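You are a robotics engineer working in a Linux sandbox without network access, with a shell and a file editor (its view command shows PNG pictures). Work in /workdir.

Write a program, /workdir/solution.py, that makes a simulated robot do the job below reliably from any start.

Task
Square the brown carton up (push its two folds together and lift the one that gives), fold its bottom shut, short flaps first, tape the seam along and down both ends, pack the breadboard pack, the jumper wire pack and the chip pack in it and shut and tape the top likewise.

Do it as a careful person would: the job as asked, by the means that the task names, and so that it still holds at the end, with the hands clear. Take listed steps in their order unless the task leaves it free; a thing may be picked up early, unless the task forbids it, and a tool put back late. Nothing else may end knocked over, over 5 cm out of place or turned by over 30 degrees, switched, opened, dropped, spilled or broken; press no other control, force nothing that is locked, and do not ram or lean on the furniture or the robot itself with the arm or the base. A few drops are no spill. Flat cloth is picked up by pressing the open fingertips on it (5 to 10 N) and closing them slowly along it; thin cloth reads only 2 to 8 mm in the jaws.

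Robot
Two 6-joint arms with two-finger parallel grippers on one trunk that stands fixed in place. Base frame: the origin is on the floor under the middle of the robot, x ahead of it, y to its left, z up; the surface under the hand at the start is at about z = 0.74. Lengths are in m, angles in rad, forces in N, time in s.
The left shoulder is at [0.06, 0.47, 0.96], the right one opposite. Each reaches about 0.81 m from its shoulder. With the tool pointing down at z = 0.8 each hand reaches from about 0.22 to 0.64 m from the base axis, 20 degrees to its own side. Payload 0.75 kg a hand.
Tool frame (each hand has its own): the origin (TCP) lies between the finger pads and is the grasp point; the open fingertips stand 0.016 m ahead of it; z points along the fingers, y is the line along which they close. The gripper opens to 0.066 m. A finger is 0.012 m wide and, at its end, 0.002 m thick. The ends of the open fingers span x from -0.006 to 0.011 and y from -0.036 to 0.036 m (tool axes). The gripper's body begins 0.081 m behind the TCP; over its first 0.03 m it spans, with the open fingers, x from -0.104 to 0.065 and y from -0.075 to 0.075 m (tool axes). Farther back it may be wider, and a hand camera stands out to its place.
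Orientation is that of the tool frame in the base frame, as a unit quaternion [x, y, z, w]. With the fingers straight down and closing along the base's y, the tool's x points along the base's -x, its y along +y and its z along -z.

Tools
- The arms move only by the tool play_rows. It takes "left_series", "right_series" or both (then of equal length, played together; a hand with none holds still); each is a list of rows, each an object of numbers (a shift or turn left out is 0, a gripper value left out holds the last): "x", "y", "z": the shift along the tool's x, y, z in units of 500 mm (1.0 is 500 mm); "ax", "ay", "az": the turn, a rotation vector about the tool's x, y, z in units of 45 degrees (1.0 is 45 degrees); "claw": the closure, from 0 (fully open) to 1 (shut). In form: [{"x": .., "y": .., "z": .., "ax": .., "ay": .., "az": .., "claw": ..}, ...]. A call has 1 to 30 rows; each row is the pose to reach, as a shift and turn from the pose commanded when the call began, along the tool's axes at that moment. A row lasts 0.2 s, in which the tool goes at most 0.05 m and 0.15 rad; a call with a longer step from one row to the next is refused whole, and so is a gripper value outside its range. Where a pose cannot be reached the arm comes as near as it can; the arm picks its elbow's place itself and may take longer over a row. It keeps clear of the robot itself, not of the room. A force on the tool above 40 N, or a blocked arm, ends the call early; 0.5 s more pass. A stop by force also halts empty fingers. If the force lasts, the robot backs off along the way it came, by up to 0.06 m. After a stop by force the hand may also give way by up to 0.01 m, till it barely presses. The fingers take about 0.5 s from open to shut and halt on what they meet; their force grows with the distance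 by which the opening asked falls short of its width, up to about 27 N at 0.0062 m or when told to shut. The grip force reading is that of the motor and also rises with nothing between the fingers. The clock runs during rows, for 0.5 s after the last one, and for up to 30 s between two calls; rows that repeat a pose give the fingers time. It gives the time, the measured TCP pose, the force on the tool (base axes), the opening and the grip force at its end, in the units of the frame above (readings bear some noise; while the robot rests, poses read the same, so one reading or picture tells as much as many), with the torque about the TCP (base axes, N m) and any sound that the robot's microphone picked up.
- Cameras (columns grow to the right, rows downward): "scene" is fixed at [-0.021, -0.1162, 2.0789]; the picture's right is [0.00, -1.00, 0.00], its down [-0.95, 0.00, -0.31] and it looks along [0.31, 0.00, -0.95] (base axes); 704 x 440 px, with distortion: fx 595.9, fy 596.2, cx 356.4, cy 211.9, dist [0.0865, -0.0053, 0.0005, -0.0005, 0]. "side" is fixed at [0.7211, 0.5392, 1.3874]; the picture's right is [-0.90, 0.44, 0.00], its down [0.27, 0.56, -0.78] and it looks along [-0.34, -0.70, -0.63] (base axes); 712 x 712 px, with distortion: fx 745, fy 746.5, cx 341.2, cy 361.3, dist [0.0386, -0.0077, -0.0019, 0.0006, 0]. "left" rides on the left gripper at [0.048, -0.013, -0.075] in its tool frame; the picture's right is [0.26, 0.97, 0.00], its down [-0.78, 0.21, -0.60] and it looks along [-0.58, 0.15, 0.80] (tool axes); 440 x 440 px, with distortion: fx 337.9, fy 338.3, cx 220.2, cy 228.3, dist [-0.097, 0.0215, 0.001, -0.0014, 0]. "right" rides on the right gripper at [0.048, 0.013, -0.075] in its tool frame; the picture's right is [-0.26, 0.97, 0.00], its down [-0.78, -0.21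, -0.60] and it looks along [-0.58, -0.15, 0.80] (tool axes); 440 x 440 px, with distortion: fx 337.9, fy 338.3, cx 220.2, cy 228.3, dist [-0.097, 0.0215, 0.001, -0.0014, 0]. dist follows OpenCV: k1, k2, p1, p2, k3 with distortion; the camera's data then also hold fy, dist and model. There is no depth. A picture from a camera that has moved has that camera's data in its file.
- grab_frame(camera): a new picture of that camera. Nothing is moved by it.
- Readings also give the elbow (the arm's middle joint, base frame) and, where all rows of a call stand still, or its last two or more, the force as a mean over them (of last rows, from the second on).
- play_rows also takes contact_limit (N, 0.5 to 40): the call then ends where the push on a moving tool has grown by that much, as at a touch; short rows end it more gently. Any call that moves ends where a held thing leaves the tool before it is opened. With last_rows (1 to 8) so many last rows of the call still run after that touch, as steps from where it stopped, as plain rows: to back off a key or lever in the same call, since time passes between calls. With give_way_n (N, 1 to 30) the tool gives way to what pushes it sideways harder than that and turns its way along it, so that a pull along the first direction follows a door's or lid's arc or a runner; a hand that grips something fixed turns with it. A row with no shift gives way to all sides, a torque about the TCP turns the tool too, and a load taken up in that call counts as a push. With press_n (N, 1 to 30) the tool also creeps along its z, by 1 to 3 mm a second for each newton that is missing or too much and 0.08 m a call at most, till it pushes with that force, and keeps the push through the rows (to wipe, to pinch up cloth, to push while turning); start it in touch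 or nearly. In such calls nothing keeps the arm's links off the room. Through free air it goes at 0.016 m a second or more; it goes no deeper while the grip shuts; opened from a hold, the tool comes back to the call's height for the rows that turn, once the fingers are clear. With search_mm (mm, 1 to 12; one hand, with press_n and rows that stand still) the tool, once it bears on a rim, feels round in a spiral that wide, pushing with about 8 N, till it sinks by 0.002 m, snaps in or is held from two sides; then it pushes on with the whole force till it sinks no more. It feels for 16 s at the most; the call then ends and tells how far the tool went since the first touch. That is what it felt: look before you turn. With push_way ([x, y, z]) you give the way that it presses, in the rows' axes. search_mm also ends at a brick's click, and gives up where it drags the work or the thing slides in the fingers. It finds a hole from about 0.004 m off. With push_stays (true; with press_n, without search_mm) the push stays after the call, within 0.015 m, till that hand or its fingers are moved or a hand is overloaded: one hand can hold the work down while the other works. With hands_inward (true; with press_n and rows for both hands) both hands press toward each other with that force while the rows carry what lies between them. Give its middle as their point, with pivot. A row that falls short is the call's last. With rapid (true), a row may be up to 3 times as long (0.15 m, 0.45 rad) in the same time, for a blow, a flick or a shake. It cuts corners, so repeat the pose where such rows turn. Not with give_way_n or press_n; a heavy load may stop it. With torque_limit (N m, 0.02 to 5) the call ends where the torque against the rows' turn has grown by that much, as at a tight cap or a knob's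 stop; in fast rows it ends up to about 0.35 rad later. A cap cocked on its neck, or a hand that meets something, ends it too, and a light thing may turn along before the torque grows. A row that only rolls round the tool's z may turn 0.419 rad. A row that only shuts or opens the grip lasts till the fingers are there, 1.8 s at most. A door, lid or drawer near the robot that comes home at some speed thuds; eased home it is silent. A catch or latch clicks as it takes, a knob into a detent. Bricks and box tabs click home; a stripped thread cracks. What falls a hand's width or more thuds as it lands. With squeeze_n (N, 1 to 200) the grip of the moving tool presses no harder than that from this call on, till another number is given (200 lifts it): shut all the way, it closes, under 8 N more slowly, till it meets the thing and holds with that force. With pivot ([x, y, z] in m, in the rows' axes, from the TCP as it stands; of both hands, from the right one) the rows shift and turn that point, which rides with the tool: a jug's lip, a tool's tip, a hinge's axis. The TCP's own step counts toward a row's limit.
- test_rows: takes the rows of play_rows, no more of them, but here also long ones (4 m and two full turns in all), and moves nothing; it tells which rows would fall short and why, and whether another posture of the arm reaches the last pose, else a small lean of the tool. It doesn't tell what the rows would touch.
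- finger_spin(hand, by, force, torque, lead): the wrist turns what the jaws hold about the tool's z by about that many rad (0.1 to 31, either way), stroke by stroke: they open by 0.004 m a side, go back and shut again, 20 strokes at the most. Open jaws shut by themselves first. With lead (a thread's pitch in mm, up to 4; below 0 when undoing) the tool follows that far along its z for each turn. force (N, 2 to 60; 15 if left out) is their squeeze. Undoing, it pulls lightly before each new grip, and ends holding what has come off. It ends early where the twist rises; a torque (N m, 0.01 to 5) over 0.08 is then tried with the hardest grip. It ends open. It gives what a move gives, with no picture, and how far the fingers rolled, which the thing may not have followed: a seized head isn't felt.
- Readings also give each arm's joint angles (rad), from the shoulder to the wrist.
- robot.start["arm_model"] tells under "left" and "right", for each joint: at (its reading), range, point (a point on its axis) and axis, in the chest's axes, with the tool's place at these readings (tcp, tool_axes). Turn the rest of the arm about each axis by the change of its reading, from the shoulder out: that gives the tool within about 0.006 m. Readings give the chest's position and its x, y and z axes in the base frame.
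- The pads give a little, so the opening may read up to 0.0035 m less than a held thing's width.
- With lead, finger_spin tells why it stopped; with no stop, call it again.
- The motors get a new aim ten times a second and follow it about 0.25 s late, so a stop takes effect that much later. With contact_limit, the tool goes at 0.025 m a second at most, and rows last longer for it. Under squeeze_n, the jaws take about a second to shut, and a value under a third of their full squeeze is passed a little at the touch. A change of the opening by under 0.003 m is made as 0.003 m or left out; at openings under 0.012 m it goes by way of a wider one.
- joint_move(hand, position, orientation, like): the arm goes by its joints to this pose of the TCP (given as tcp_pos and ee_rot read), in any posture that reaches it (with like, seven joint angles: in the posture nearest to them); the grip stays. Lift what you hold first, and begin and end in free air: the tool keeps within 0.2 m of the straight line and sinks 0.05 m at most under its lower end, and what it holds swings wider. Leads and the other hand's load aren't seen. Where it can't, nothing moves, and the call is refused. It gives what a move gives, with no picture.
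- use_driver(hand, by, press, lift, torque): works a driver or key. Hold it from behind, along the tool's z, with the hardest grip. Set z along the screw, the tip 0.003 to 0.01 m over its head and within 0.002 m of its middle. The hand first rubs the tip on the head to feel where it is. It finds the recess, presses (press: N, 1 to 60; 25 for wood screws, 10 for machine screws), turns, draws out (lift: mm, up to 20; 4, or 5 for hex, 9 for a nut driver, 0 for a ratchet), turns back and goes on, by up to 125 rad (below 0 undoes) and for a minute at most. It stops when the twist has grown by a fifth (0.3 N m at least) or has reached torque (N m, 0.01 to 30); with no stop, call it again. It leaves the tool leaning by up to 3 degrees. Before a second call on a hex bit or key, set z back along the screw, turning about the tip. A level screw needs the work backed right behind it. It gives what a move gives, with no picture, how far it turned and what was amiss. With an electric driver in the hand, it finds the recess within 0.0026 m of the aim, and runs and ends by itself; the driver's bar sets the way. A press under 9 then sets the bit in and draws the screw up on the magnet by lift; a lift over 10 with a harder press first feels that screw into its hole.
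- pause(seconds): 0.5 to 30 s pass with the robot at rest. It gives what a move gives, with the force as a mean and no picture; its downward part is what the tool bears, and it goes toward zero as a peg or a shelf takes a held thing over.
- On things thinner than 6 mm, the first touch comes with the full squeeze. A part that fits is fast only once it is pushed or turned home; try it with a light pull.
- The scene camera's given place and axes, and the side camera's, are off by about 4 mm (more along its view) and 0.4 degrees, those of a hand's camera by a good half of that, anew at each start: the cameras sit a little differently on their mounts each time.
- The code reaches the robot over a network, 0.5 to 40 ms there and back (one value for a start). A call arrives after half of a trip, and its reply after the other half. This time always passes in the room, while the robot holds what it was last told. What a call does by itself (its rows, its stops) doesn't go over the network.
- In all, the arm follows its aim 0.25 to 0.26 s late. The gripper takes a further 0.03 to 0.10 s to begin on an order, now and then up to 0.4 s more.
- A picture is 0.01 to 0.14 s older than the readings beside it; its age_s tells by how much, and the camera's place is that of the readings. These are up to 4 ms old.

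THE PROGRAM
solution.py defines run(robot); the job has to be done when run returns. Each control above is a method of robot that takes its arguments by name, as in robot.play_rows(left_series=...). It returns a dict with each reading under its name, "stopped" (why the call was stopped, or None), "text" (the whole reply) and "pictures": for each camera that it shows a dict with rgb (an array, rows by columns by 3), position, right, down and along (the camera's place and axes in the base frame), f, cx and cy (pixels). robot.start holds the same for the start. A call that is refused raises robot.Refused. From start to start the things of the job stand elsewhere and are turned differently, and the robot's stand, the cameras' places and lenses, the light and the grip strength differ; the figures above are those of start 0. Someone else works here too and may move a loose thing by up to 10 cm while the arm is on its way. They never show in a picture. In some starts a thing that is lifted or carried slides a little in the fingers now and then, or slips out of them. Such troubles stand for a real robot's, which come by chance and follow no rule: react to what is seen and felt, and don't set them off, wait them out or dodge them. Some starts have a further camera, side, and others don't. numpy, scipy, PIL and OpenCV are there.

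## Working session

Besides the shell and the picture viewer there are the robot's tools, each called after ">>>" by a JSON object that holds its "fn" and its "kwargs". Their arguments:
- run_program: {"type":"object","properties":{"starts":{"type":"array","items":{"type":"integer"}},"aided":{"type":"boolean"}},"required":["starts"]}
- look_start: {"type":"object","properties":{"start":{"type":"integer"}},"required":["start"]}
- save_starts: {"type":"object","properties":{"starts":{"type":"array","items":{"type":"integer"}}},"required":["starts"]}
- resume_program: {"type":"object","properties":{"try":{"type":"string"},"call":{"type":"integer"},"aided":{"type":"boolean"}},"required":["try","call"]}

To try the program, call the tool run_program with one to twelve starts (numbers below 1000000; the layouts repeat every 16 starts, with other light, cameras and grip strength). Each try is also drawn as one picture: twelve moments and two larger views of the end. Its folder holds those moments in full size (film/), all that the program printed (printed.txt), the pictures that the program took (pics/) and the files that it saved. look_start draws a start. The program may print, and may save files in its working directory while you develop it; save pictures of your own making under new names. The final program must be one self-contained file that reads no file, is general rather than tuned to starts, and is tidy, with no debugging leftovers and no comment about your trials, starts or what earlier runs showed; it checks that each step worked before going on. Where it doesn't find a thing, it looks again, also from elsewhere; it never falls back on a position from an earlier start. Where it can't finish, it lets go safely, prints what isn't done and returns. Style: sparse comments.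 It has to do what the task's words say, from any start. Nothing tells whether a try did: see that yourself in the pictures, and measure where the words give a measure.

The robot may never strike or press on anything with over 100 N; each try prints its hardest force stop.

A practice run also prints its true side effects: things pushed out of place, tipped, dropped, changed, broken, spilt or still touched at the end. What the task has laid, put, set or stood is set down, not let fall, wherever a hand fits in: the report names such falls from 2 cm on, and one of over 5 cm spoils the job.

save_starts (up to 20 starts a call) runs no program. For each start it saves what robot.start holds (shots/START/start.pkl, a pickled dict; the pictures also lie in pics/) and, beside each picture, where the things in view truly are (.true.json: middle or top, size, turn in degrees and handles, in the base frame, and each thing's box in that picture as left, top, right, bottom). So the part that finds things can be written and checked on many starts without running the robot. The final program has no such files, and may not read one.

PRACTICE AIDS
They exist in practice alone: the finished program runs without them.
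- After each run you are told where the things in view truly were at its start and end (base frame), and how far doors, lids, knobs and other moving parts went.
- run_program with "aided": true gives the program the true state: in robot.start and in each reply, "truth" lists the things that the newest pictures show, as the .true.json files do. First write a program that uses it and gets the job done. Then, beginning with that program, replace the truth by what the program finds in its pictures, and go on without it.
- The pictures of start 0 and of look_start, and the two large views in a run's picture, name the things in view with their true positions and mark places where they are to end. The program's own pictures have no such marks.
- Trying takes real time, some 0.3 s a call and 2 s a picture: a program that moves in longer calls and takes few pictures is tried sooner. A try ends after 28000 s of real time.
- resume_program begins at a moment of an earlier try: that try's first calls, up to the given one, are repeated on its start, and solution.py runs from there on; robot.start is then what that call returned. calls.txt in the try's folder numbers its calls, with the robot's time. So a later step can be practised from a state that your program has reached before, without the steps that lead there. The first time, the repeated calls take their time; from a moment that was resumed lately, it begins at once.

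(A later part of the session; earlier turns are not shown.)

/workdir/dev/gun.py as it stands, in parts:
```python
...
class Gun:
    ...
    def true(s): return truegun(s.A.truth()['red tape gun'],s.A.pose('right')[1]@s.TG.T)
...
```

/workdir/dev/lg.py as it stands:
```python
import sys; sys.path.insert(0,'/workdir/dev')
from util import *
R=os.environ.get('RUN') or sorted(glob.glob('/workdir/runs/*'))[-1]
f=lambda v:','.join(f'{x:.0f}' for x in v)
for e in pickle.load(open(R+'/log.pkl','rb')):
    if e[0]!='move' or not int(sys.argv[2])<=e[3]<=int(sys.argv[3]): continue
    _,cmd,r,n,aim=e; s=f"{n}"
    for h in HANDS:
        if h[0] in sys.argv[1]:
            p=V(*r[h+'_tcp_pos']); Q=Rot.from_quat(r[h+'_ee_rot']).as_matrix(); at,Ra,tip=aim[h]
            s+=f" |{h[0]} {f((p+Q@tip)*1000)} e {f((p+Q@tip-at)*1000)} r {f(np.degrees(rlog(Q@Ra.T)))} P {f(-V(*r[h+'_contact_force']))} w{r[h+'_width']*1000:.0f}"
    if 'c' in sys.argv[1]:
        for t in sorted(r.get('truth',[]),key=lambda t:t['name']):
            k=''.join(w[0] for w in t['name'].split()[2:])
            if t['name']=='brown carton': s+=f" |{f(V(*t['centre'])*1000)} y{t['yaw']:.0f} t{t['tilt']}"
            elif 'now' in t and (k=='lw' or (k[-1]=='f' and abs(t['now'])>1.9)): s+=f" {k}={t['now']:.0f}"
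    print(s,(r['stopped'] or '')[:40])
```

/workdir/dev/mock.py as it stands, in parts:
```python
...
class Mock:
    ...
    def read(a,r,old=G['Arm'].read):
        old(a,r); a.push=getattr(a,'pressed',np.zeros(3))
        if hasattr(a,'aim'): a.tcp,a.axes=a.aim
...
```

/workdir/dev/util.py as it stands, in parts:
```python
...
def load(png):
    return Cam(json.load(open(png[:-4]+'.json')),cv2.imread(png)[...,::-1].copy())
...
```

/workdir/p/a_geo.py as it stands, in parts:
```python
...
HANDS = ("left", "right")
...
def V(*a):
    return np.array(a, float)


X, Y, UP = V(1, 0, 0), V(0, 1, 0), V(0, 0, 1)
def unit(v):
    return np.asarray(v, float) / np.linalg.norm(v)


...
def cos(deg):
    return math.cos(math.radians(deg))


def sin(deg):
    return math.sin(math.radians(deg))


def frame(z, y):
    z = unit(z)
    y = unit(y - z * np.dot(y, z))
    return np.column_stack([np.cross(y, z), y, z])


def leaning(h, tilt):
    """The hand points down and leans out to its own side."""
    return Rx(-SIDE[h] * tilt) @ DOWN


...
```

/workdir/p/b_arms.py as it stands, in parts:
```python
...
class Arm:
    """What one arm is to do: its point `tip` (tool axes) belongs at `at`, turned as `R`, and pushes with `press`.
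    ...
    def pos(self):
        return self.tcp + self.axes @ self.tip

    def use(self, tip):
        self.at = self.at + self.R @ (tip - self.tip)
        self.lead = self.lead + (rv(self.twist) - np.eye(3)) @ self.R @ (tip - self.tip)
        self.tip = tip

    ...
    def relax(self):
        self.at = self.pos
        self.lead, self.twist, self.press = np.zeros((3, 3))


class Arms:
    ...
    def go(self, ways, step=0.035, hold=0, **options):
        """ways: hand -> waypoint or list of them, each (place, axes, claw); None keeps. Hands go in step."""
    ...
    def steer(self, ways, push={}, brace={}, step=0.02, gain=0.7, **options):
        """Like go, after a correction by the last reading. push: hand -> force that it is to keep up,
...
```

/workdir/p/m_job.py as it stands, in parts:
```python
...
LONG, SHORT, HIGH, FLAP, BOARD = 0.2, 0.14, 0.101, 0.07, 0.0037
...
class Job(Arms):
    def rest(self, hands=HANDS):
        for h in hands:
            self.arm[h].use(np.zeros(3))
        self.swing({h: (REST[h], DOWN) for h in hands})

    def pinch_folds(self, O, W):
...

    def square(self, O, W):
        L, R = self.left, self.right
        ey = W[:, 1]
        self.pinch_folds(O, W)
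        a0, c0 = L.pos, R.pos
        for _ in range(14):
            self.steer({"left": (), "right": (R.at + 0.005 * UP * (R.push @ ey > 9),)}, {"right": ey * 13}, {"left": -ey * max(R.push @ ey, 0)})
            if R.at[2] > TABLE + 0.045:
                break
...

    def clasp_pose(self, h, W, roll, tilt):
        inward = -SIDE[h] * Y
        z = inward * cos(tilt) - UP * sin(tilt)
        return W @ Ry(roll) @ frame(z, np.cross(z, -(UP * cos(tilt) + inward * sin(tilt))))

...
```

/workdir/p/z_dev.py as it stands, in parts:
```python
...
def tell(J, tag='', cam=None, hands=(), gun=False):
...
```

>>> {"fn": "run_program", "kwargs": {"starts": [6], "aided": true}}

```text
start 6: the program ran to its end; ended at 134 s after 128 calls; force stops 0; side effects: none; picture: runs/034_start6/film.png
truly, at the start (base frame, m): brown carton middle [0.311, -0.117, 0.742], turned -91.0 degrees; breadboard pack middle [0.513, 0.094, 0.75], turned -108.0 degrees; brown carton inside top [0.267, -0.116, 0.813], turned -91.0 degrees; jumper wire pack middle [0.334, 0.111, 0.753], turned 100.0 degrees; chip pack middle [0.224, 0.051, 0.752], turned 103.0 degrees; brown carton back wall middle [0.308, -0.257, 0.751], turned to 178.0 degrees (shut 90.0, open 0.0); brown carton back top flap middle [0.395, -0.259, 0.751], turned to 0.0 degrees (shut 90.0, open 0.0); brown carton back bottom flap middle [0.222, -0.255, 0.751], turned to 0.0 degrees (shut 90.0, open 0.0); brown carton front top flap middle [0.398, -0.119, 0.742], turned to 0.0 degrees (shut 90.0, open 0.0); brown carton left wall middle [0.312, -0.087, 0.748], turned to 2.0 degrees (shut 90.0, open 0.0); brown carton left top flap middle [0.394, -0.089, 0.748], turned to 0.0 degrees (shut 90.0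, open 0.0); brown carton front bottom flap middle [0.225, -0.115, 0.742], turned to 0.0 degrees (shut 90.0, open 0.0); brown carton left bottom flap middle [0.23, -0.085, 0.748], turned to 0.0 degrees (shut 90.0, open 0.0); red tape gun middle [0.502, -0.425, 0.769], turned 23.0 degrees; red meter lead middle [0.57, 0.408, 0.806]; black meter lead middle [0.577, 0.406, 0.806]
truly, at the end (base frame, m): brown carton middle [0.373, -0.06, 0.754], turned -89.0 degrees; breadboard pack middle [0.513, 0.094, 0.75], turned -108.0 degrees; brown carton inside top [0.328, -0.07, 0.825], turned -89.0 degrees; jumper wire pack middle [0.334, 0.111, 0.753], turned 100.0 degrees; chip pack middle [0.224, 0.051, 0.752], turned 103.0 degrees; brown carton back bottom flap middle [0.289, -0.187, 0.821], turned to 0.0 degrees (shut 90.0, open 0.0); brown carton right bottom flap middle [0.294, -0.225, 0.774], turned to -0.0 degrees (shut 90.0, open 0.0); brown carton back wall middle [0.375, -0.185, 0.821], turned to 146.0 degrees (shut 90.0, open 0.0); brown carton right wall middle [0.376, -0.223, 0.774], turned to 34.0 degrees (shut 90.0, open 0.0); red tape gun middle [0.502, -0.425, 0.769], turned 23.0 degrees; brown carton back top flap middle [0.462, -0.183, 0.821], turned to 0.0 degrees (shut 90.0, open 0.0); brown carton right top flap middle [0.458, -0.221, 0.774], turned to -0.0 degrees (shut 90.0, open 0.0); brown carton left bottom flap middle [0.289, -0.024, 0.801], turned to 0.0 degrees (shut 90.0, open 0.0); brown carton left wall middle [0.372, -0.023, 0.801], turned to 34.0 degrees (shut 90.0, open 0.0); red meter lead middle [0.57, 0.408, 0.806]; black meter lead middle [0.577, 0.406, 0.806]
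truly, parts that move: brown carton back wall turns from 90 (shut) to 0 (open) degrees: 178 at the start, 97 to 178 on the way, 146 at the end; brown carton back top flap turns from 90 (shut) to 0 (open) degrees: 0 at the start, 0 to 0 on the way, 0 at the end; brown carton back bottom flap turns from 90 (shut) to 0 (open) degrees: 0 at the start, 0 to 0 on the way, 0 at the end; brown carton front top flap turns from 90 (shut) to 0 (open) degrees: 0 at the start, 0 to 0.7 on the way, 0.7 at the end; brown carton left wall turns from 90 (shut) to 0 (open) degrees: 2 at the start, 2 to 83 on the way, 34 at the end; brown carton left top flap turns from 90 (shut) to 0 (open) degrees: 0 at the start, 0 to 0 on the way, 0 at the end; brown carton front bottom flap turns from 90 (shut) to 0 (open) degrees: 0 at the start, 0 to 1.3 on the way, 1.3 at the end; brown carton left bottom flap turns from 90 (shut) to 0 (open) degrees: 0 at the start, 0 to 0 on the way, 0 at the end
<pop@29> lw=15 | 309,-118,743 y-91 t1 | L 311,-20,745 e -2,-2,1 P 1,-10,-7 | R 307,-356,787 e 0,1,-0 P 0,11,1 
<90@43> lw=83 | 316,-177,742 y-93 t0 | L 322,-80,746 e 9,8,-5 P 1,-11,1 | R 311,-294,886 e -0,-5,-3 P 4,8,-7 
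<press@50> lw=35 | 310,-188,742 y-89 t0 | L 305,-91,748 e -8,-4,-2 P 1,-2,-1 | R 314,-226,875 e -1,0,-13 P -0,0,-1 
<135@59> lw=35 | 310,-188,742 y-89 t0 | R 315,-165,824 e -1,1,-38 P 2,2,0 
<square@63> lw=35 | 310,-188,742 y-89 t0 
<turned@80> lw=34 | 373,-60,754 y-89 t7 | L 372,-63,899 e -8,-37,-1 P -0,-1,3 | R 380,-197,900 e -0,36,0 P 1,-0,2 
<down@82> lw=34 | 373,-60,754 y-89 t7 | L 372,-63,861 e -8,-37,2 P 1,-1,-2 | R 380,-198,860 e 0,36,1 P 3,0,-2 
<free@86> lw=34 | 373,-60,754 y-89 t7 
box 380,-120,0 -89.0 7
<90@96> lw=34 | 373,-60,754 y-89 t7 | L 380,-60,905 e 0,2,-5 P 2,-3,0 | R 381,-178,911 e 1,0,1 P -0,-0,-2 
<110@97> lw=34 | 373,-60,754 y-89 t7 | L 381,-56,895 e 1,-0,-1 P -1,2,-0 | R 380,-183,896 e 0,1,-0 P -0,-0,0 
<130@99> lw=34 | 373,-60,754 y-89 t7 | L 379,-48,881 e -1,1,-5 P -4,4,-0 | R 380,-192,887 e 0,0,1 P 0,0,-2 
<short@102> lw=34 | 373,-60,754 y-89 t7 
box 380,-120,0 -89.0 7
<yawed@113> lw=34 | 373,-60,754 y-89 t7 
box 380,-120,0 -89.0 7
<long@125> lw=34 | 373,-60,754 y-89 t7 | L 379,-91,908 e -2,2,-7 P -0,2,-0 | R 379,-148,910 e -0,-1,-5 P 3,1,0 
<long@128> lw=34 | 373,-60,754 y-89 t7
```

```bash
cd /workdir; python3 dev/lg.py lrc 20 50 | cut -c1-170
```

```text
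20 |l 314,-17,745 e 1,1,1 r -0,-0,-0 P 3,-5,-4 w0 |r 308,-359,751 e 1,-1,-1 r -0,-0,0 P 2,1,-1 w66 |312,-116,742 y-91 t0 lw=2 
21 |l 314,-17,746 e 2,1,1 r 0,-0,0 P 1,-10,-4 w0 |r 309,-359,751 e 3,-2,-1 r -0,-1,0 P -0,7,-2 w66 |312,-116,742 y-91 t0 lw=2 
22 |l 315,-18,746 e 2,0,1 r -0,-0,0 P 1,-11,-2 w0 |r 302,-358,752 e -5,-1,-0 r 0,0,1 P -2,10,2 w66 |310,-116,742 y-93 t0 lw=2 
23 |l 315,-18,745 e 2,0,1 r -0,-0,0 P -0,-14,-3 w0 |r 307,-358,757 e 0,-1,-0 r 0,-0,-0 P 1,15,1 w66 |312,-116,742 y-92 t0 lw=4 
24 |l 314,-19,746 e 2,-1,1 r -0,0,0 P 0,-16,-0 w0 |r 309,-359,762 e 2,-2,0 r -0,-1,-0 P 0,15,2 w66 |312,-117,742 y-91 t0 lw=6 
25 |l 309,-21,745 e -3,-3,1 r -0,0,-0 P -2,-11,-5 w0 |r 307,-360,768 e -0,-3,1 r 0,0,0 P -1,10,2 w66 |308,-119,742 y-91 t0 lw=9 
26 |l 309,-20,745 e -4,-2,1 r -0,0,-0 P -1,-9,-8 w0 |r 306,-359,773 e -0,-2,1 r -0,0,-0 P 0,13,1 w66 |308,-118,742 y-91 t0 lw=11 
27 |l 309,-20,745 e -3,-2,1 r 0,0,-0 P 1,-11,-8 w0 |r 307,-358,777 e -0,-1,0 r -0,0,-0 P 1,14,2 w66 |308,-118,742 y-91 t0 lw=12 
28 |l 311,-20,745 e -2,-2,1 r -0,-0,-0 P -1,-11,-1 w0 |r 305,-357,782 e -2,0,0 r 0,0,0 P 2,11,0 w66 |309,-119,742 y-91 t0 lw=15 
29 |l 311,-20,745 e -2,-2,1 r 0,-0,-0 P 1,-10,-7 w0 |r 307,-356,787 e 0,1,-0 r 0,0,0 P 0,11,1 w66 |309,-118,743 y-91 t1 lw=15 
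30 |l 315,-16,745 e 0,2,-0 r 0,0,-0 P 3,-4,-3 w0 |r 314,-350,810 e 4,-4,1 r -0,-1,-1 P 1,4,3 w66 |314,-114,753 y-91 t7 lw=10 
31 |l 318,-12,745 e 3,5,-5 r 1,0,0 P -1,0,-2 w0 |r 312,-344,819 e 3,-4,0 r -0,-0,-1 P 1,6,1 w66 |315,-110,756 y-91 t8 lw=9 
32 |l 321,-13,746 e 7,10,-5 r 1,0,1 P 3,-11,-3 w0 |r 311,-342,829 e 1,-3,-0 r -0,-0,-0 P -0,8,0 w66 |317,-110,759 y-92 t10 lw=9 
33 |l 325,-18,746 e 11,11,-5 r 1,-0,1 P 3,-13,-2 w0 |r 312,-342,839 e 2,-4,0 r -0,0,-0 P 1,9,-0 w66 |320,-115,758 y-93 t10 lw=16 
34 |l 321,-28,746 e 7,7,-5 r 0,-0,-0 P 1,-7,0 w0 |r 311,-337,848 e 1,-2,-0 r 0,0,0 P -0,6,2 w66 |317,-126,749 y-93 t4 lw=35 
35 |l 316,-39,749 e 2,2,-2 r -1,-0,-1 P 2,-6,-0 w0 |r 307,-327,856 e -3,5,0 r 1,0,1 P 0,4,-1 w66 |312,-137,744 y-92 t1 lw=52 
36 |l 319,-42,749 e 5,4,-2 r 0,-0,0 P 2,-8,-0 w0 |r 309,-325,860 e -1,3,-4 r 0,0,0 P 0,4,-1 w66 |314,-141,743 y-93 t1 lw=55 
37 |l 320,-47,748 e 6,6,-3 r 0,0,0 P 2,-8,-0 w0 |r 311,-321,865 e 1,3,-5 r 0,-0,-0 P 1,5,-1 w66 |316,-145,743 y-92 t1 lw=58 
38 |l 322,-51,746 e 8,7,-5 r 0,0,0 P 1,-9,-0 w0 |r 311,-317,870 e 1,2,-6 r -0,0,-0 P 2,7,-5 w66 |317,-149,742 y-93 t0 lw=61 
39 |l 321,-57,748 e 8,7,-3 r 0,0,-0 P 2,-8,1 w0 |r 310,-312,876 e -0,2,-5 r -0,0,-0 P 1,4,-3 w66 |316,-155,743 y-93 t1 lw=67 
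40 |l 321,-62,745 e 8,8,-5 r 0,0,0 P 1,-11,-1 w0 |r 311,-306,879 e 0,2,-5 r 0,0,-0 P 3,7,-8 w66 |316,-159,742 y-93 t0 lw=70 
41 |l 317,-71,747 e 4,5,-3 r -0,-0,-0 P 0,-8,-0 w0 |r 310,-300,884 e -1,2,-3 r 0,-0,0 P 2,4,-5 w66 |314,-169,743 y-92 t1 lw=78 
42 |l 319,-77,748 e 6,4,-2 r -0,0,-0 P 2,-7,-0 w0 |r 310,-295,886 e -0,0,-3 r -0,0,-0 P 2,4,-5 w66 |315,-175,743 y-93 t1 lw=82 
43 |l 322,-80,746 e 9,8,-5 r 0,-0,0 P 1,-11,1 w0 |r 311,-294,886 e -0,-5,-3 r -0,0,-1 P 4,8,-7 w66 |316,-177,742 y-93 t0 lw=83 
44 |l 322,-80,745 e 9,8,-5 r 0,0,1 P 1,-11,1 w0 |r 314,-292,891 e 3,-3,2 r 0,-1,0 P 5,11,-17 w64 |318,-177,742 y-93 t0 lw=83 
45 |l 322,-80,746 e 8,7,-5 r 0,0,1 P 1,-9,1 w0 |r 314,-227,889 e -1,-1,0 r -0,0,-0 P 1,6,-6 w65 |318,-178,742 y-93 t0 lw=83 
46 |l 322,-80,745 e 8,7,-5 r 0,0,1 P 2,-8,1 w0 |r 314,-227,888 e -1,-1,0 r -0,0,-0 P -1,5,-15 w64 |318,-178,742 y-93 t0 lw=83 
47 |l 311,-88,748 e -2,-1,-3 r -0,0,-1 P 2,-2,-1 w0 |r 310,-223,889 e -4,3,1 r -0,1,1 P 0,-1,1 w66 |313,-185,742 y-91 t0 lw=46 
48 |l 305,-91,748 e -9,-4,-2 r -0,-0,-1 P 1,-2,-1 w0 |r 312,-224,881 e -3,2,-7 r -0,0,1 P -1,-0,-1 w66 |310,-188,742 y-89 t0 lw=35 
49 |l 305,-91,748 e -8,-4,-2 r -0,-0,-1 P 1,-2,-1 w0 |r 314,-226,875 e -1,0,-13 r -0,0,0 P -0,0,-1 w66 |310,-188,742 y-89 t0 lw=35 
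```

View /workdir/runs/034_start6/film.png

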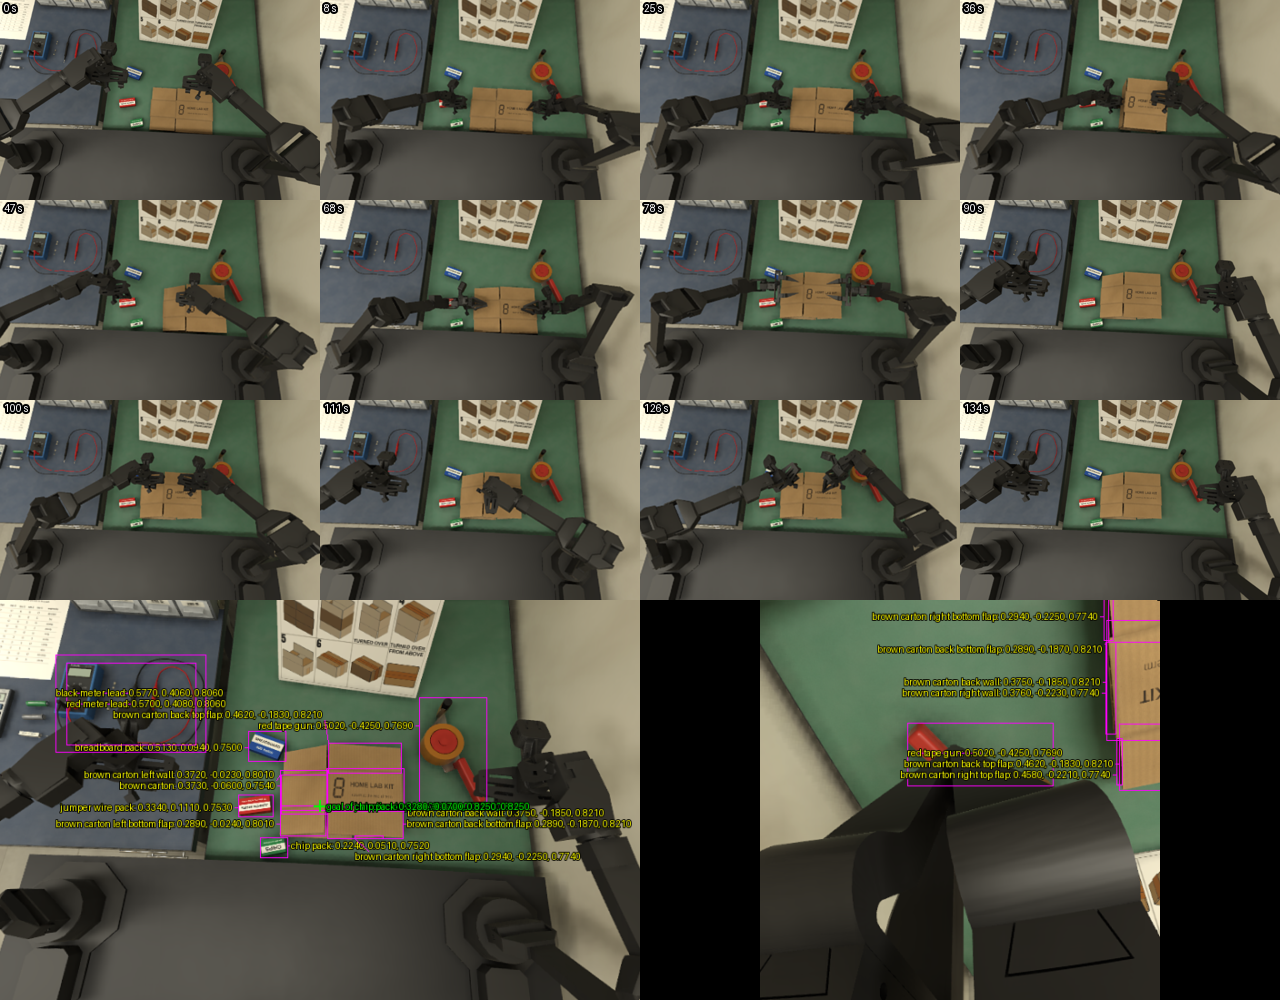

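View /workdir/v/lay.png

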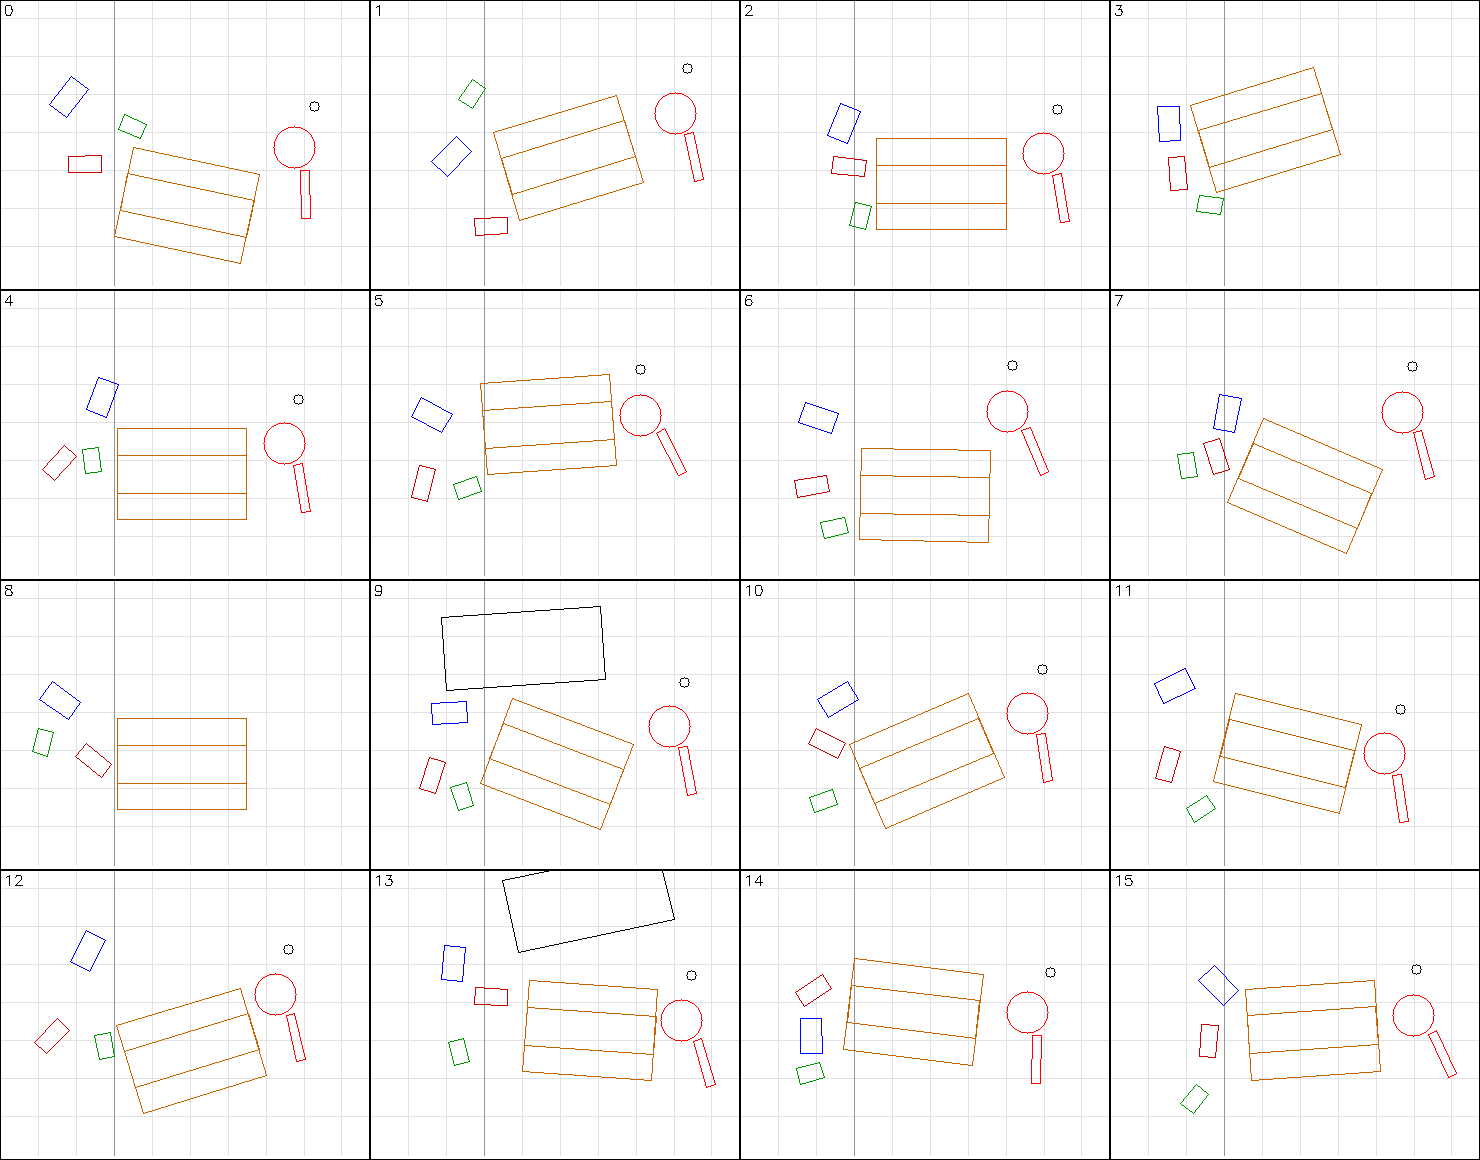

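```bash
cd /workdir; python3 - <<'EOF'
import json,glob
for n in range(16):
    T={}
    for f in glob.glob(f'shots/{n}/pics/*.true.json'):
        for t in json.load(open(f))['things']: T[t['name']]=t
    s=f'{n:2d} '+('S ' if glob.glob(f'shots/{n}/pics/*side.png') else '- ')
    for k in ('brown carton','breadboard pack','jumper wire pack','chip pack','red tape gun'):
        t=T.get(k); s+=f"{k[:3]} {t['centre'][0]*1000:.0f},{t['centre'][1]*1000:.0f},{t['yaw']:.0f} | " if t else '? | '
    print(s)
EOF
```

```text
 0 S bro 324,-124,-102 | bre 595,119,-38 | jum 418,76,91 | chi 516,-49,68 | red 428,-483,2 | 
 1 S bro 415,-155,-73 | bre 439,85,136 | jum 254,-19,93 | chi 602,31,-34 | red 521,-517,12 | 
 2 S bro 365,-160,-90 | bre 525,26,-21 | jum 411,13,-96 | chi 282,-17,-15 | red 414,-511,10 | 
 3 S bro 487,-42,-73 | bre 524,144,2 | jum 393,122,4 | chi 311,37,-98 | ? | 
 4 S bro 365,-110,-90 | bre 568,31,-20 | jum 395,143,-43 | chi 402,57,-173 | red 414,-461,10 | 
 5 S bro 490,-100,-86 | bre 521,138,-119 | jum 341,159,166 | chi 329,44,-71 | red 494,-435,28 | 
 6 S bro 311,-117,-91 | bre 513,94,-108 | jum 334,111,100 | chi 224,51,103 | red 502,-425,23 | 
 7 S bro 362,-149,-113 | bre 525,-8,-11 | jum 411,19,-162 | chi 388,96,8 | red 499,-485,15 | 
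 8 S bro 365,-110,-90 | bre 532,141,54 | jum 375,53,-130 | chi 423,187,165 | ? | 
 9 S bro 391,-126,-111 | bre 500,91,93 | jum 336,135,163 | chi 281,57,18 | red 434,-502,10 | 
10 S bro 346,-127,-67 | bre 536,42,-59 | jum 419,71,63 | chi 269,81,109 | red 468,-469,9 | 
11 S bro 411,-99,-104 | bre 571,130,115 | jum 364,147,-15 | chi 248,61,123 | red 362,-434,8 | 
12 S bro 354,-138,-73 | bre 636,68,-28 | jum 412,163,135 | chi 386,24,-170 | red 493,-441,13 | 
13 S bro 432,-210,-94 | bre 604,80,175 | jum 517,-19,87 | chi 371,66,15 | red 424,-537,16 | 
14 S bro 485,-87,-97 | bre 413,112,1 | jum 533,106,-56 | chi 315,115,105 | red 441,-464,-1 | 
15 S bro 423,-164,-86 | bre 545,14,44 | jum 400,40,-4 | chi 248,77,141 | red 440,-520,25 | 
```

```bash
cd /workdir
python3 - <<'EOF'
s=open('p/m_job.py').read()
i=s.index('    def square(self'); j=s.index('    def clasp_pose')
s=s[:i]+'''    def pop(self, W):
        """Push the folds together and lift the right one till the carton opens; gives its hinge on the table."""
        L, R = self.left, self.right
        ey = W[:, 1]
        a, hinge = L.pos, V(*R.pos[:2], self.floor["right"] + 0.004) + ey * SHORT
        span, force = np.linalg.norm(R.pos - a), 12.0
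        L.at = V(*a[:2], L.at[2])
        for _ in range(25):
            way = unit(a - R.pos)
            high = R.at[2] > hinge[2] + 0.065
            force += 2.0 * high
            rise = 0.007 * np.cross(W[:, 0], way) * (R.push @ way > 9 and not high)
            self.steer({"left": (), "right": (R.at + rise,)}, {"right": way * force}, {"left": -ey * max(R.push @ ey, 0)})
            if span - np.linalg.norm(R.pos - L.pos) > 0.014 or force > 24:
                break
        tell(self, "pop", hands=HANDS)
        R.relax()
        fold = lambda angle: hinge + SHORT * (UP * sin(angle) - ey * cos(angle))
        for angle in (48, 55, 62):
            way = unit(a - fold(angle))
            self.steer({"left": (), "right": (fold(angle),)}, brace={"right": way * 5, "left": -ey * 5}, step=0.008)
        tell(self, "62", hands=HANDS)
        for arm in (L, R):
            arm.press = np.zeros(3)
        self.go({"left": (), "right": [(fold(angle),) for angle in (50, 40, 30, 22)] + [(fold(22) - ey * 0.02,)]}, 0.01)
        tell(self, "loose", "side", hands=HANDS)
        return hinge

    def cradle(self, hinge, W, angle, gap=0.0):
        """The right hand's pose with the carton's raised corner between its fingers."""
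        slope = max(50, angle / 2)
        deep = 0.045 / (tan(slope) + max(tan(angle - slope), 0))
        R = W @ leaning("right", 90 - slope)
        corner = hinge + SHORT * (UP * sin(angle) - W[:, 1] * cos(angle))
        return corner - R @ V(0, 0.0225 - deep * tan(slope), 0.016 - deep + gap), R, 1 - 0.045 / 0.066

    def square(self, O, W):
        L, R = self.left, self.right
        ey = W[:, 1]
        self.pinch_folds(O, W)
        hinge = self.pop(W)
        R.use(np.zeros(3))
        self.steer({"right": self.cradle(hinge, W, 25, 0.05)})
        self.steer({"right": self.cradle(hinge, W, 25)}, step=0.01)
        a = L.at
        for angle in (35, 45, 55, 65, 75, 82, 88, 94):
            shift = -ey * 0.07 * np.clip((angle - 55) / 39, 0, 1)
            self.steer({"left": (a + shift + UP * 0.008 * (angle > 50),), "right": self.cradle(hinge + shift, W, angle)},
                       brace={"left": -ey * 3, "right": ey * 3}, step=0.008)
            tell(self, angle, hands=HANDS)
        hinge, down = hinge + shift, {"right": -UP * 8}
        for _ in range(3):
            self.steer({"right": ()}, down)
        tell(self, "press", "side", hands=HANDS)
        top = R.pos[2] - R.at[2]
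        L.relax()
        self.go({"left": (L.at + ey * 0.02 + UP * 0.01,)}, 0.01)
        self.go({"left": [(L.at + ey * 0.05 + UP * 0.05,), (L.at + ey * 0.12 + UP * 0.2,)]})
        for angle in (100, 107, 114, 121, 128, 134, 137):
            self.steer({"right": self.cradle(hinge, W, angle)}, down, step=0.008)
            tell(self, angle, hands=["right"])
        R.relax()
        self.go({"right": [self.cradle(hinge, W, angle, (135 - angle) / 3000) for angle in range(125, 84, -10)]}, 0.012)
        self.go({"right": self.cradle(hinge, W, 85, 0.08)})
        self.rest()
        tell(self, "square", "side")

'''+s[j:]
open('p/m_job.py','w').write(s)
s=open('p/a_geo.py').read()
s=s.replace('def frame(z, y):','''def tan(deg):
    return math.tan(math.radians(deg))


def frame(z, y):''')
open('p/a_geo.py','w').write(s)
EOF
sed -i 's/\[:6\])$/[:2])/' dev/x.py; ./mk dev/x.py; python3 dev/mock.py 6
```

```text
mock ok, t=61
```

>>> {"fn": "run_program", "kwargs": {"starts": [6], "aided": true}}

```text
start 6: the program ran to its end; ended at 70 s after 70 calls; force stops 0; side effects: none; picture: runs/035_start6/film.png
truly, at the start (base frame, m): brown carton middle [0.311, -0.117, 0.742], turned -91.0 degrees; breadboard pack middle [0.513, 0.094, 0.75], turned -108.0 degrees; brown carton inside top [0.267, -0.116, 0.813], turned -91.0 degrees; jumper wire pack middle [0.334, 0.111, 0.753], turned 100.0 degrees; chip pack middle [0.224, 0.051, 0.752], turned 103.0 degrees; brown carton back wall middle [0.308, -0.257, 0.751], turned to 178.0 degrees (shut 90.0, open 0.0); brown carton back top flap middle [0.395, -0.259, 0.751], turned to 0.0 degrees (shut 90.0, open 0.0); brown carton back bottom flap middle [0.222, -0.255, 0.751], turned to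 0.0 degrees (shut 90.0, open 0.0); brown carton front top flap middle [0.398, -0.119, 0.742], turned to 0.0 degrees (shut 90.0, open 0.0); brown carton left wall middle [0.312, -0.087, 0.748], turned to 2.0 degrees (shut 90.0, open 0.0); brown carton left top flap middle [0.394, -0.089, 0.748], turned to 0.0 degrees (shut 90.0, open 0.0); brown carton front bottom flap middle [0.225, -0.115, 0.742], turned to 0.0 degrees (shut 90.0, open 0.0); brown carton left bottom flap middle [0.23, -0.085, 0.748], turned to 0.0 degrees (shut 90.0, open 0.0); red tape gun middle [0.502, -0.425, 0.769], turned 23.0 degrees; red meter lead middle [0.57, 0.408, 0.806]; black meter lead middle [0.577, 0.406, 0.806]
truly, at the end (base frame, m): brown carton middle [0.31, -0.142, 0.742], turned -90.0 degrees; breadboard pack middle [0.513, 0.094, 0.75], turned -108.0 degrees; brown carton inside top [0.266, -0.142, 0.813], turned -90.0 degrees; jumper wire pack middle [0.334, 0.111, 0.753], turned 100.0 degrees; chip pack middle [0.224, 0.051, 0.752], turned 103.0 degrees; brown carton right wall middle [0.31, -0.312, 0.748], turned to 5.1 degrees (shut 90.0, open 0.0); brown carton back wall middle [0.31, -0.281, 0.758], turned to 174.9 degrees (shut 90.0, open 0.0); brown carton back bottom flap middle [0.224, -0.281, 0.758], turned to 0.0 degrees (shut 90.0, open 0.0); brown carton right top flap middle [0.392, -0.312, 0.748], turned to -0.0 degrees (shut 90.0, open 0.0); brown carton back top flap middle [0.396, -0.282, 0.758], turned to 0.0 degrees (shut 90.0, open 0.0); red tape gun middle [0.502, -0.425, 0.769], turned 23.0 degrees; red meter lead middle [0.57, 0.408, 0.806]; black meter lead middle [0.577, 0.406, 0.806]; red meter probe middle [0.596, 0.41, 0.806], turned -90.0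 degrees; brown carton front bottom flap middle [0.224, -0.142, 0.742], turned to 0.1 degrees (shut 90.0, open 0.0); brown carton front top flap middle [0.397, -0.142, 0.742], turned to 0.3 degrees (shut 90.0, open 0.0)
truly, parts that move: brown carton back wall turns from 90 (shut) to 0 (open) degrees: 178 at the start, 116 to 178 on the way, 174.9 at the end; brown carton back top flap turns from 90 (shut) to 0 (open) degrees: 0 at the start, 0 to 0 on the way, 0 at the end; brown carton back bottom flap turns from 90 (shut) to 0 (open) degrees: 0 at the start, 0 to 0 on the way, 0 at the end; brown carton front top flap turns from 90 (shut) to 0 (open) degrees: 0 at the start, 0 to 0.3 on the way, 0.3 at the end; brown carton left wall turns from 90 (shut) to 0 (open) degrees: 2 at the start, 2 to 64 on the way, 5.1 at the end; brown carton left top flap turns from 90 (shut) to 0 (open) degrees: 0 at the start, 0 to 0 on the way, 0 at the end; brown carton front bottom flap turns from 90 (shut) to 0 (open) degrees: 0 at the start, 0 to 0.1 on the way, 0.1 at the end; brown carton left bottom flap turns from 90 (shut) to 0 (open) degrees: 0 at the start, 0 to 0 on the way, 0 at the end
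<pop@38> lw=30 | 314,-116,743 y-93 t1 | L 318,-19,747 e 3,-2,2 P -3,-26,0 | R 305,-341,816 e -1,10,1 P -0,21,-8 
<62@41> lw=64 | 311,-119,744 y-92 t1 | L 314,-19,746 e -1,-2,1 P 2,-5,-0 | R 308,-285,872 e -0,-0,0 P -0,4,-0 
<loose@43> lw=23 | 315,-116,742 y-93 t0 | L 319,-17,746 e 4,0,1 P 2,-0,-2 | R 306,-370,801 e -0,-1,0 P -3,-0,1 
<35@46> lw=13 | 314,-120,742 y-90 t0 | L 307,-20,743 e -8,-3,-2 P -2,3,-1 | R 307,-299,827 e -0,3,1 P 0,0,2 
<45@47> lw=13 | 314,-120,742 y-90 t0 | L 312,-17,744 e -4,0,-1 P -0,-1,1 | R 306,-285,845 e -2,2,1 P 0,0,3 
<55@48> lw=13 | 314,-120,742 y-90 t0 | L 314,-18,751 e -1,-1,-2 P -2,2,3 | R 308,-272,861 e 0,0,1 P -0,0,2 
<65@49> lw=13 | 314,-120,742 y-90 t0 | L 316,-37,759 e 1,-2,6 P 2,-2,-1 | R 308,-276,873 e -0,-0,0 P 1,-1,2 
<75@50> lw=12 | 315,-126,742 y-91 t0 | L 316,-55,757 e 2,-2,4 P 1,-4,-2 | R 309,-276,882 e 1,1,1 P 1,-0,2 
<82@51> lw=7 | 315,-136,742 y-91 t0 | L 316,-65,755 e 2,0,2 P -0,-4,-4 | R 308,-276,884 e 0,-0,-1 P -1,-1,2 
<88@52> lw=5 | 313,-146,742 y-91 t0 | L 316,-77,754 e 2,-0,2 P 2,-4,-4 | R 308,-275,886 e -1,-0,0 P 1,0,2 
<94@53> lw=2 | 312,-156,742 y-92 t0 | L 314,-87,753 e 0,-0,0 P 2,-4,-4 | R 309,-274,886 e 1,1,1 P -2,-1,0 
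<press@57> lw=2 | 312,-156,742 y-92 t0 | L 314,-88,753 e 0,-1,0 P 2,-4,-3 | R 307,-275,869 e -1,-1,-17 P -0,0,-1 
<100@60> lw=5 | 310,-142,742 y-90 t0 | R 308,-262,862 e 0,0,-21 P 2,2,-0 
<107@61> lw=5 | 310,-142,742 y-90 t0 | R 308,-248,855 e -1,0,-27 P 2,1,-0 
<114@62> lw=5 | 310,-142,742 y-90 t0 | R 309,-232,846 e 1,0,-31 P 2,1,-0 
<121@63> lw=5 | 310,-142,742 y-90 t0 | R 309,-218,836 e -0,0,-35 P 2,1,-1 
<128@64> lw=5 | 310,-142,742 y-90 t0 | R 309,-206,828 e -0,-1,-35 P 2,2,0 
<134@65> lw=5 | 310,-142,742 y-90 t0 | R 309,-194,819 e -1,-0,-36 P 2,2,-1 
<137@66> lw=5 | 310,-142,742 y-90 t0 | R 310,-190,814 e -0,-0,-36 P 2,1,-1 
<square@70> lw=5 | 310,-142,742 y-90 t0
```

```bash
cd /workdir; python3 dev/lg.py lrc 17 41 | sed 's/ r [-0-9,]*//g; s/ w[0-9]*//g' | cut -c1-170
```

```text
17 |l 314,-8,747 e 1,-1,2 P 2,-2,-1 |r 307,-368,751 e 1,0,-1 P 2,1,-2 |311,-117,742 y-91 t0 lw=2 
18 |l 313,-11,746 e -0,-1,1 P 2,-3,-0 |r 308,-364,752 e 2,1,-0 P -1,0,1 |311,-117,742 y-91 t0 lw=2 
19 |l 313,-14,745 e -0,1,0 P 1,-2,-1 |r 309,-361,753 e 2,-0,1 P -2,-1,2 |311,-117,742 y-91 t0 lw=2 
20 |l 313,-17,744 e 1,1,-1 P 3,-4,-2 |r 308,-359,752 e 1,-1,0 P 0,2,-2 |312,-116,742 y-91 t0 lw=2 
21 |l 315,-17,745 e 2,1,-0 P 1,-11,-2 |r 307,-359,751 e -0,-2,-1 P 2,8,-1 |313,-116,742 y-92 t0 lw=2 
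22 |l 318,-16,745 e 3,1,1 P 2,-13,-1 |r 304,-358,752 e -2,-1,0 P 0,10,1 |314,-115,743 y-93 t1 lw=2 
23 |l 318,-17,745 e 3,0,1 P -0,-12,-1 |r 306,-358,758 e -1,-1,-1 P -0,12,2 |314,-115,745 y-92 t1 lw=2 
24 |l 317,-17,745 e 2,0,0 P -2,-11,0 |r 307,-358,766 e 1,-1,0 P -1,12,2 |314,-115,747 y-92 t2 lw=2 
25 |l 316,-16,744 e 1,0,-1 P -2,-10,1 |r 307,-356,774 e -0,-0,1 P 0,12,2 |313,-114,749 y-92 t3 lw=2 
26 |l 314,-16,743 e -1,1,-2 P -1,-11,2 |r 306,-355,780 e -1,0,0 P 1,12,1 |312,-114,750 y-92 t5 lw=2 
27 |l 313,-17,744 e -2,0,-1 P 0,-13,2 |r 307,-355,787 e -0,-0,-0 P 1,13,2 |311,-114,752 y-92 t6 lw=2 
28 |l 314,-18,745 e -1,-1,0 P 0,-14,3 |r 307,-355,794 e 0,-1,-0 P 2,13,1 |312,-115,754 y-92 t6 lw=3 
29 |l 314,-19,745 e -1,-2,1 P -2,-10,3 |r 308,-354,801 e 1,-2,0 P 1,13,1 |312,-116,756 y-92 t7 lw=3 
30 |l 313,-18,745 e -2,-1,0 P -3,-8,3 |r 306,-353,808 e -1,-1,1 P 1,10,1 |311,-116,755 y-92 t7 lw=7 
31 |l 314,-16,744 e -2,1,-1 P 0,-10,2 |r 305,-349,814 e -2,1,-1 P 1,11,1 |311,-113,756 y-92 t8 lw=8 
32 |l 316,-16,745 e 1,1,1 P 0,-12,4 |r 307,-347,814 e -0,4,-0 P 1,11,-0 |313,-114,751 y-92 t4 lw=17 
33 |l 316,-18,746 e 1,-1,1 P -1,-11,1 |r 307,-342,813 e 0,8,-2 P 3,16,-7 |313,-116,743 y-92 t1 lw=29 
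34 |l 316,-18,745 e 0,-1,0 P -2,-12,2 |r 307,-342,813 e 0,9,-1 P 0,13,-4 |313,-116,743 y-92 t1 lw=28 
35 |l 317,-15,744 e 2,2,-1 P -2,-15,2 |r 308,-339,812 e 1,11,-3 P 4,20,-8 |314,-112,742 y-92 t0 lw=27 
36 |l 316,-15,744 e 1,2,-0 P 0,-26,0 |r 308,-339,813 e 1,11,-2 P 1,21,-6 |313,-113,742 y-92 t0 lw=28 
37 |l 317,-16,745 e 2,1,0 P 1,-30,0 |r 308,-339,813 e 1,12,-2 P 2,28,-12 |314,-113,743 y-92 t1 lw=28 
38 |l 318,-19,747 e 3,-2,2 P -3,-26,0 |r 305,-341,816 e -1,10,1 P -0,21,-8 |314,-116,743 y-93 t1 lw=30 
39 |l 309,-18,744 e -6,-1,-1 P -2,-3,3 |r 309,-312,854 e 1,1,2 P -0,5,0 |309,-118,742 y-91 t0 lw=49 
40 |l 311,-18,745 e -4,-1,1 P 2,-6,1 |r 309,-298,864 e 1,1,2 P 1,4,-0 |310,-118,743 y-91 t1 lw=57 
41 |l 314,-19,746 e -1,-2,1 P 2,-5,-0 |r 308,-285,872 e -0,-0,0 P -0,4,-0 |311,-119,744 y-92 t1 lw=64 
```

```bash
cd /workdir; python3 - <<'EOF'
s=open('p/m_job.py').read()
s=s.replace('''        span, force = np.linalg.norm(R.pos - a), 12.0
''','''        span, force = np.linalg.norm(R.pos - a), 12.5
''')
s=s.replace("force += 2.0 * high","force += 1.0 * high").replace("> 0.014 or force > 24","> 0.008 or force > 19")
s=s.replace("for angle in (48, 55, 62):","for angle in (40, 50, 60, 70, 78, 85):")
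s=s.replace('''[(fold(angle),) for angle in (50, 40, 30, 22)] + [(fold(22) - ey * 0.02,)]}, 0.01)''','''[(fold(angle),) for angle in range(75, 30, -10)] + [(fold(32) - ey * 0.025,)]}, 0.012)''')
s=s.replace('''        self.steer({"right": self.cradle(hinge, W, 25, 0.05)})
        self.steer({"right": self.cradle(hinge, W, 25)}, step=0.01)
''','''        self.steer({"right": self.cradle(hinge - ey * 0.035, W, 28)}, step=0.01)
        self.steer({"right": self.cradle(hinge, W, 28)}, step=0.01)
''')
s=s.replace("for angle in (35, 45, 55, 65, 75, 82, 88, 94):","for angle in (40, 52, 64, 75, 85, 94):")
open('p/m_job.py','w').write(s)
EOF
./mk dev/x.py; python3 dev/mock.py 6
```

```text
mock ok, t=63
```

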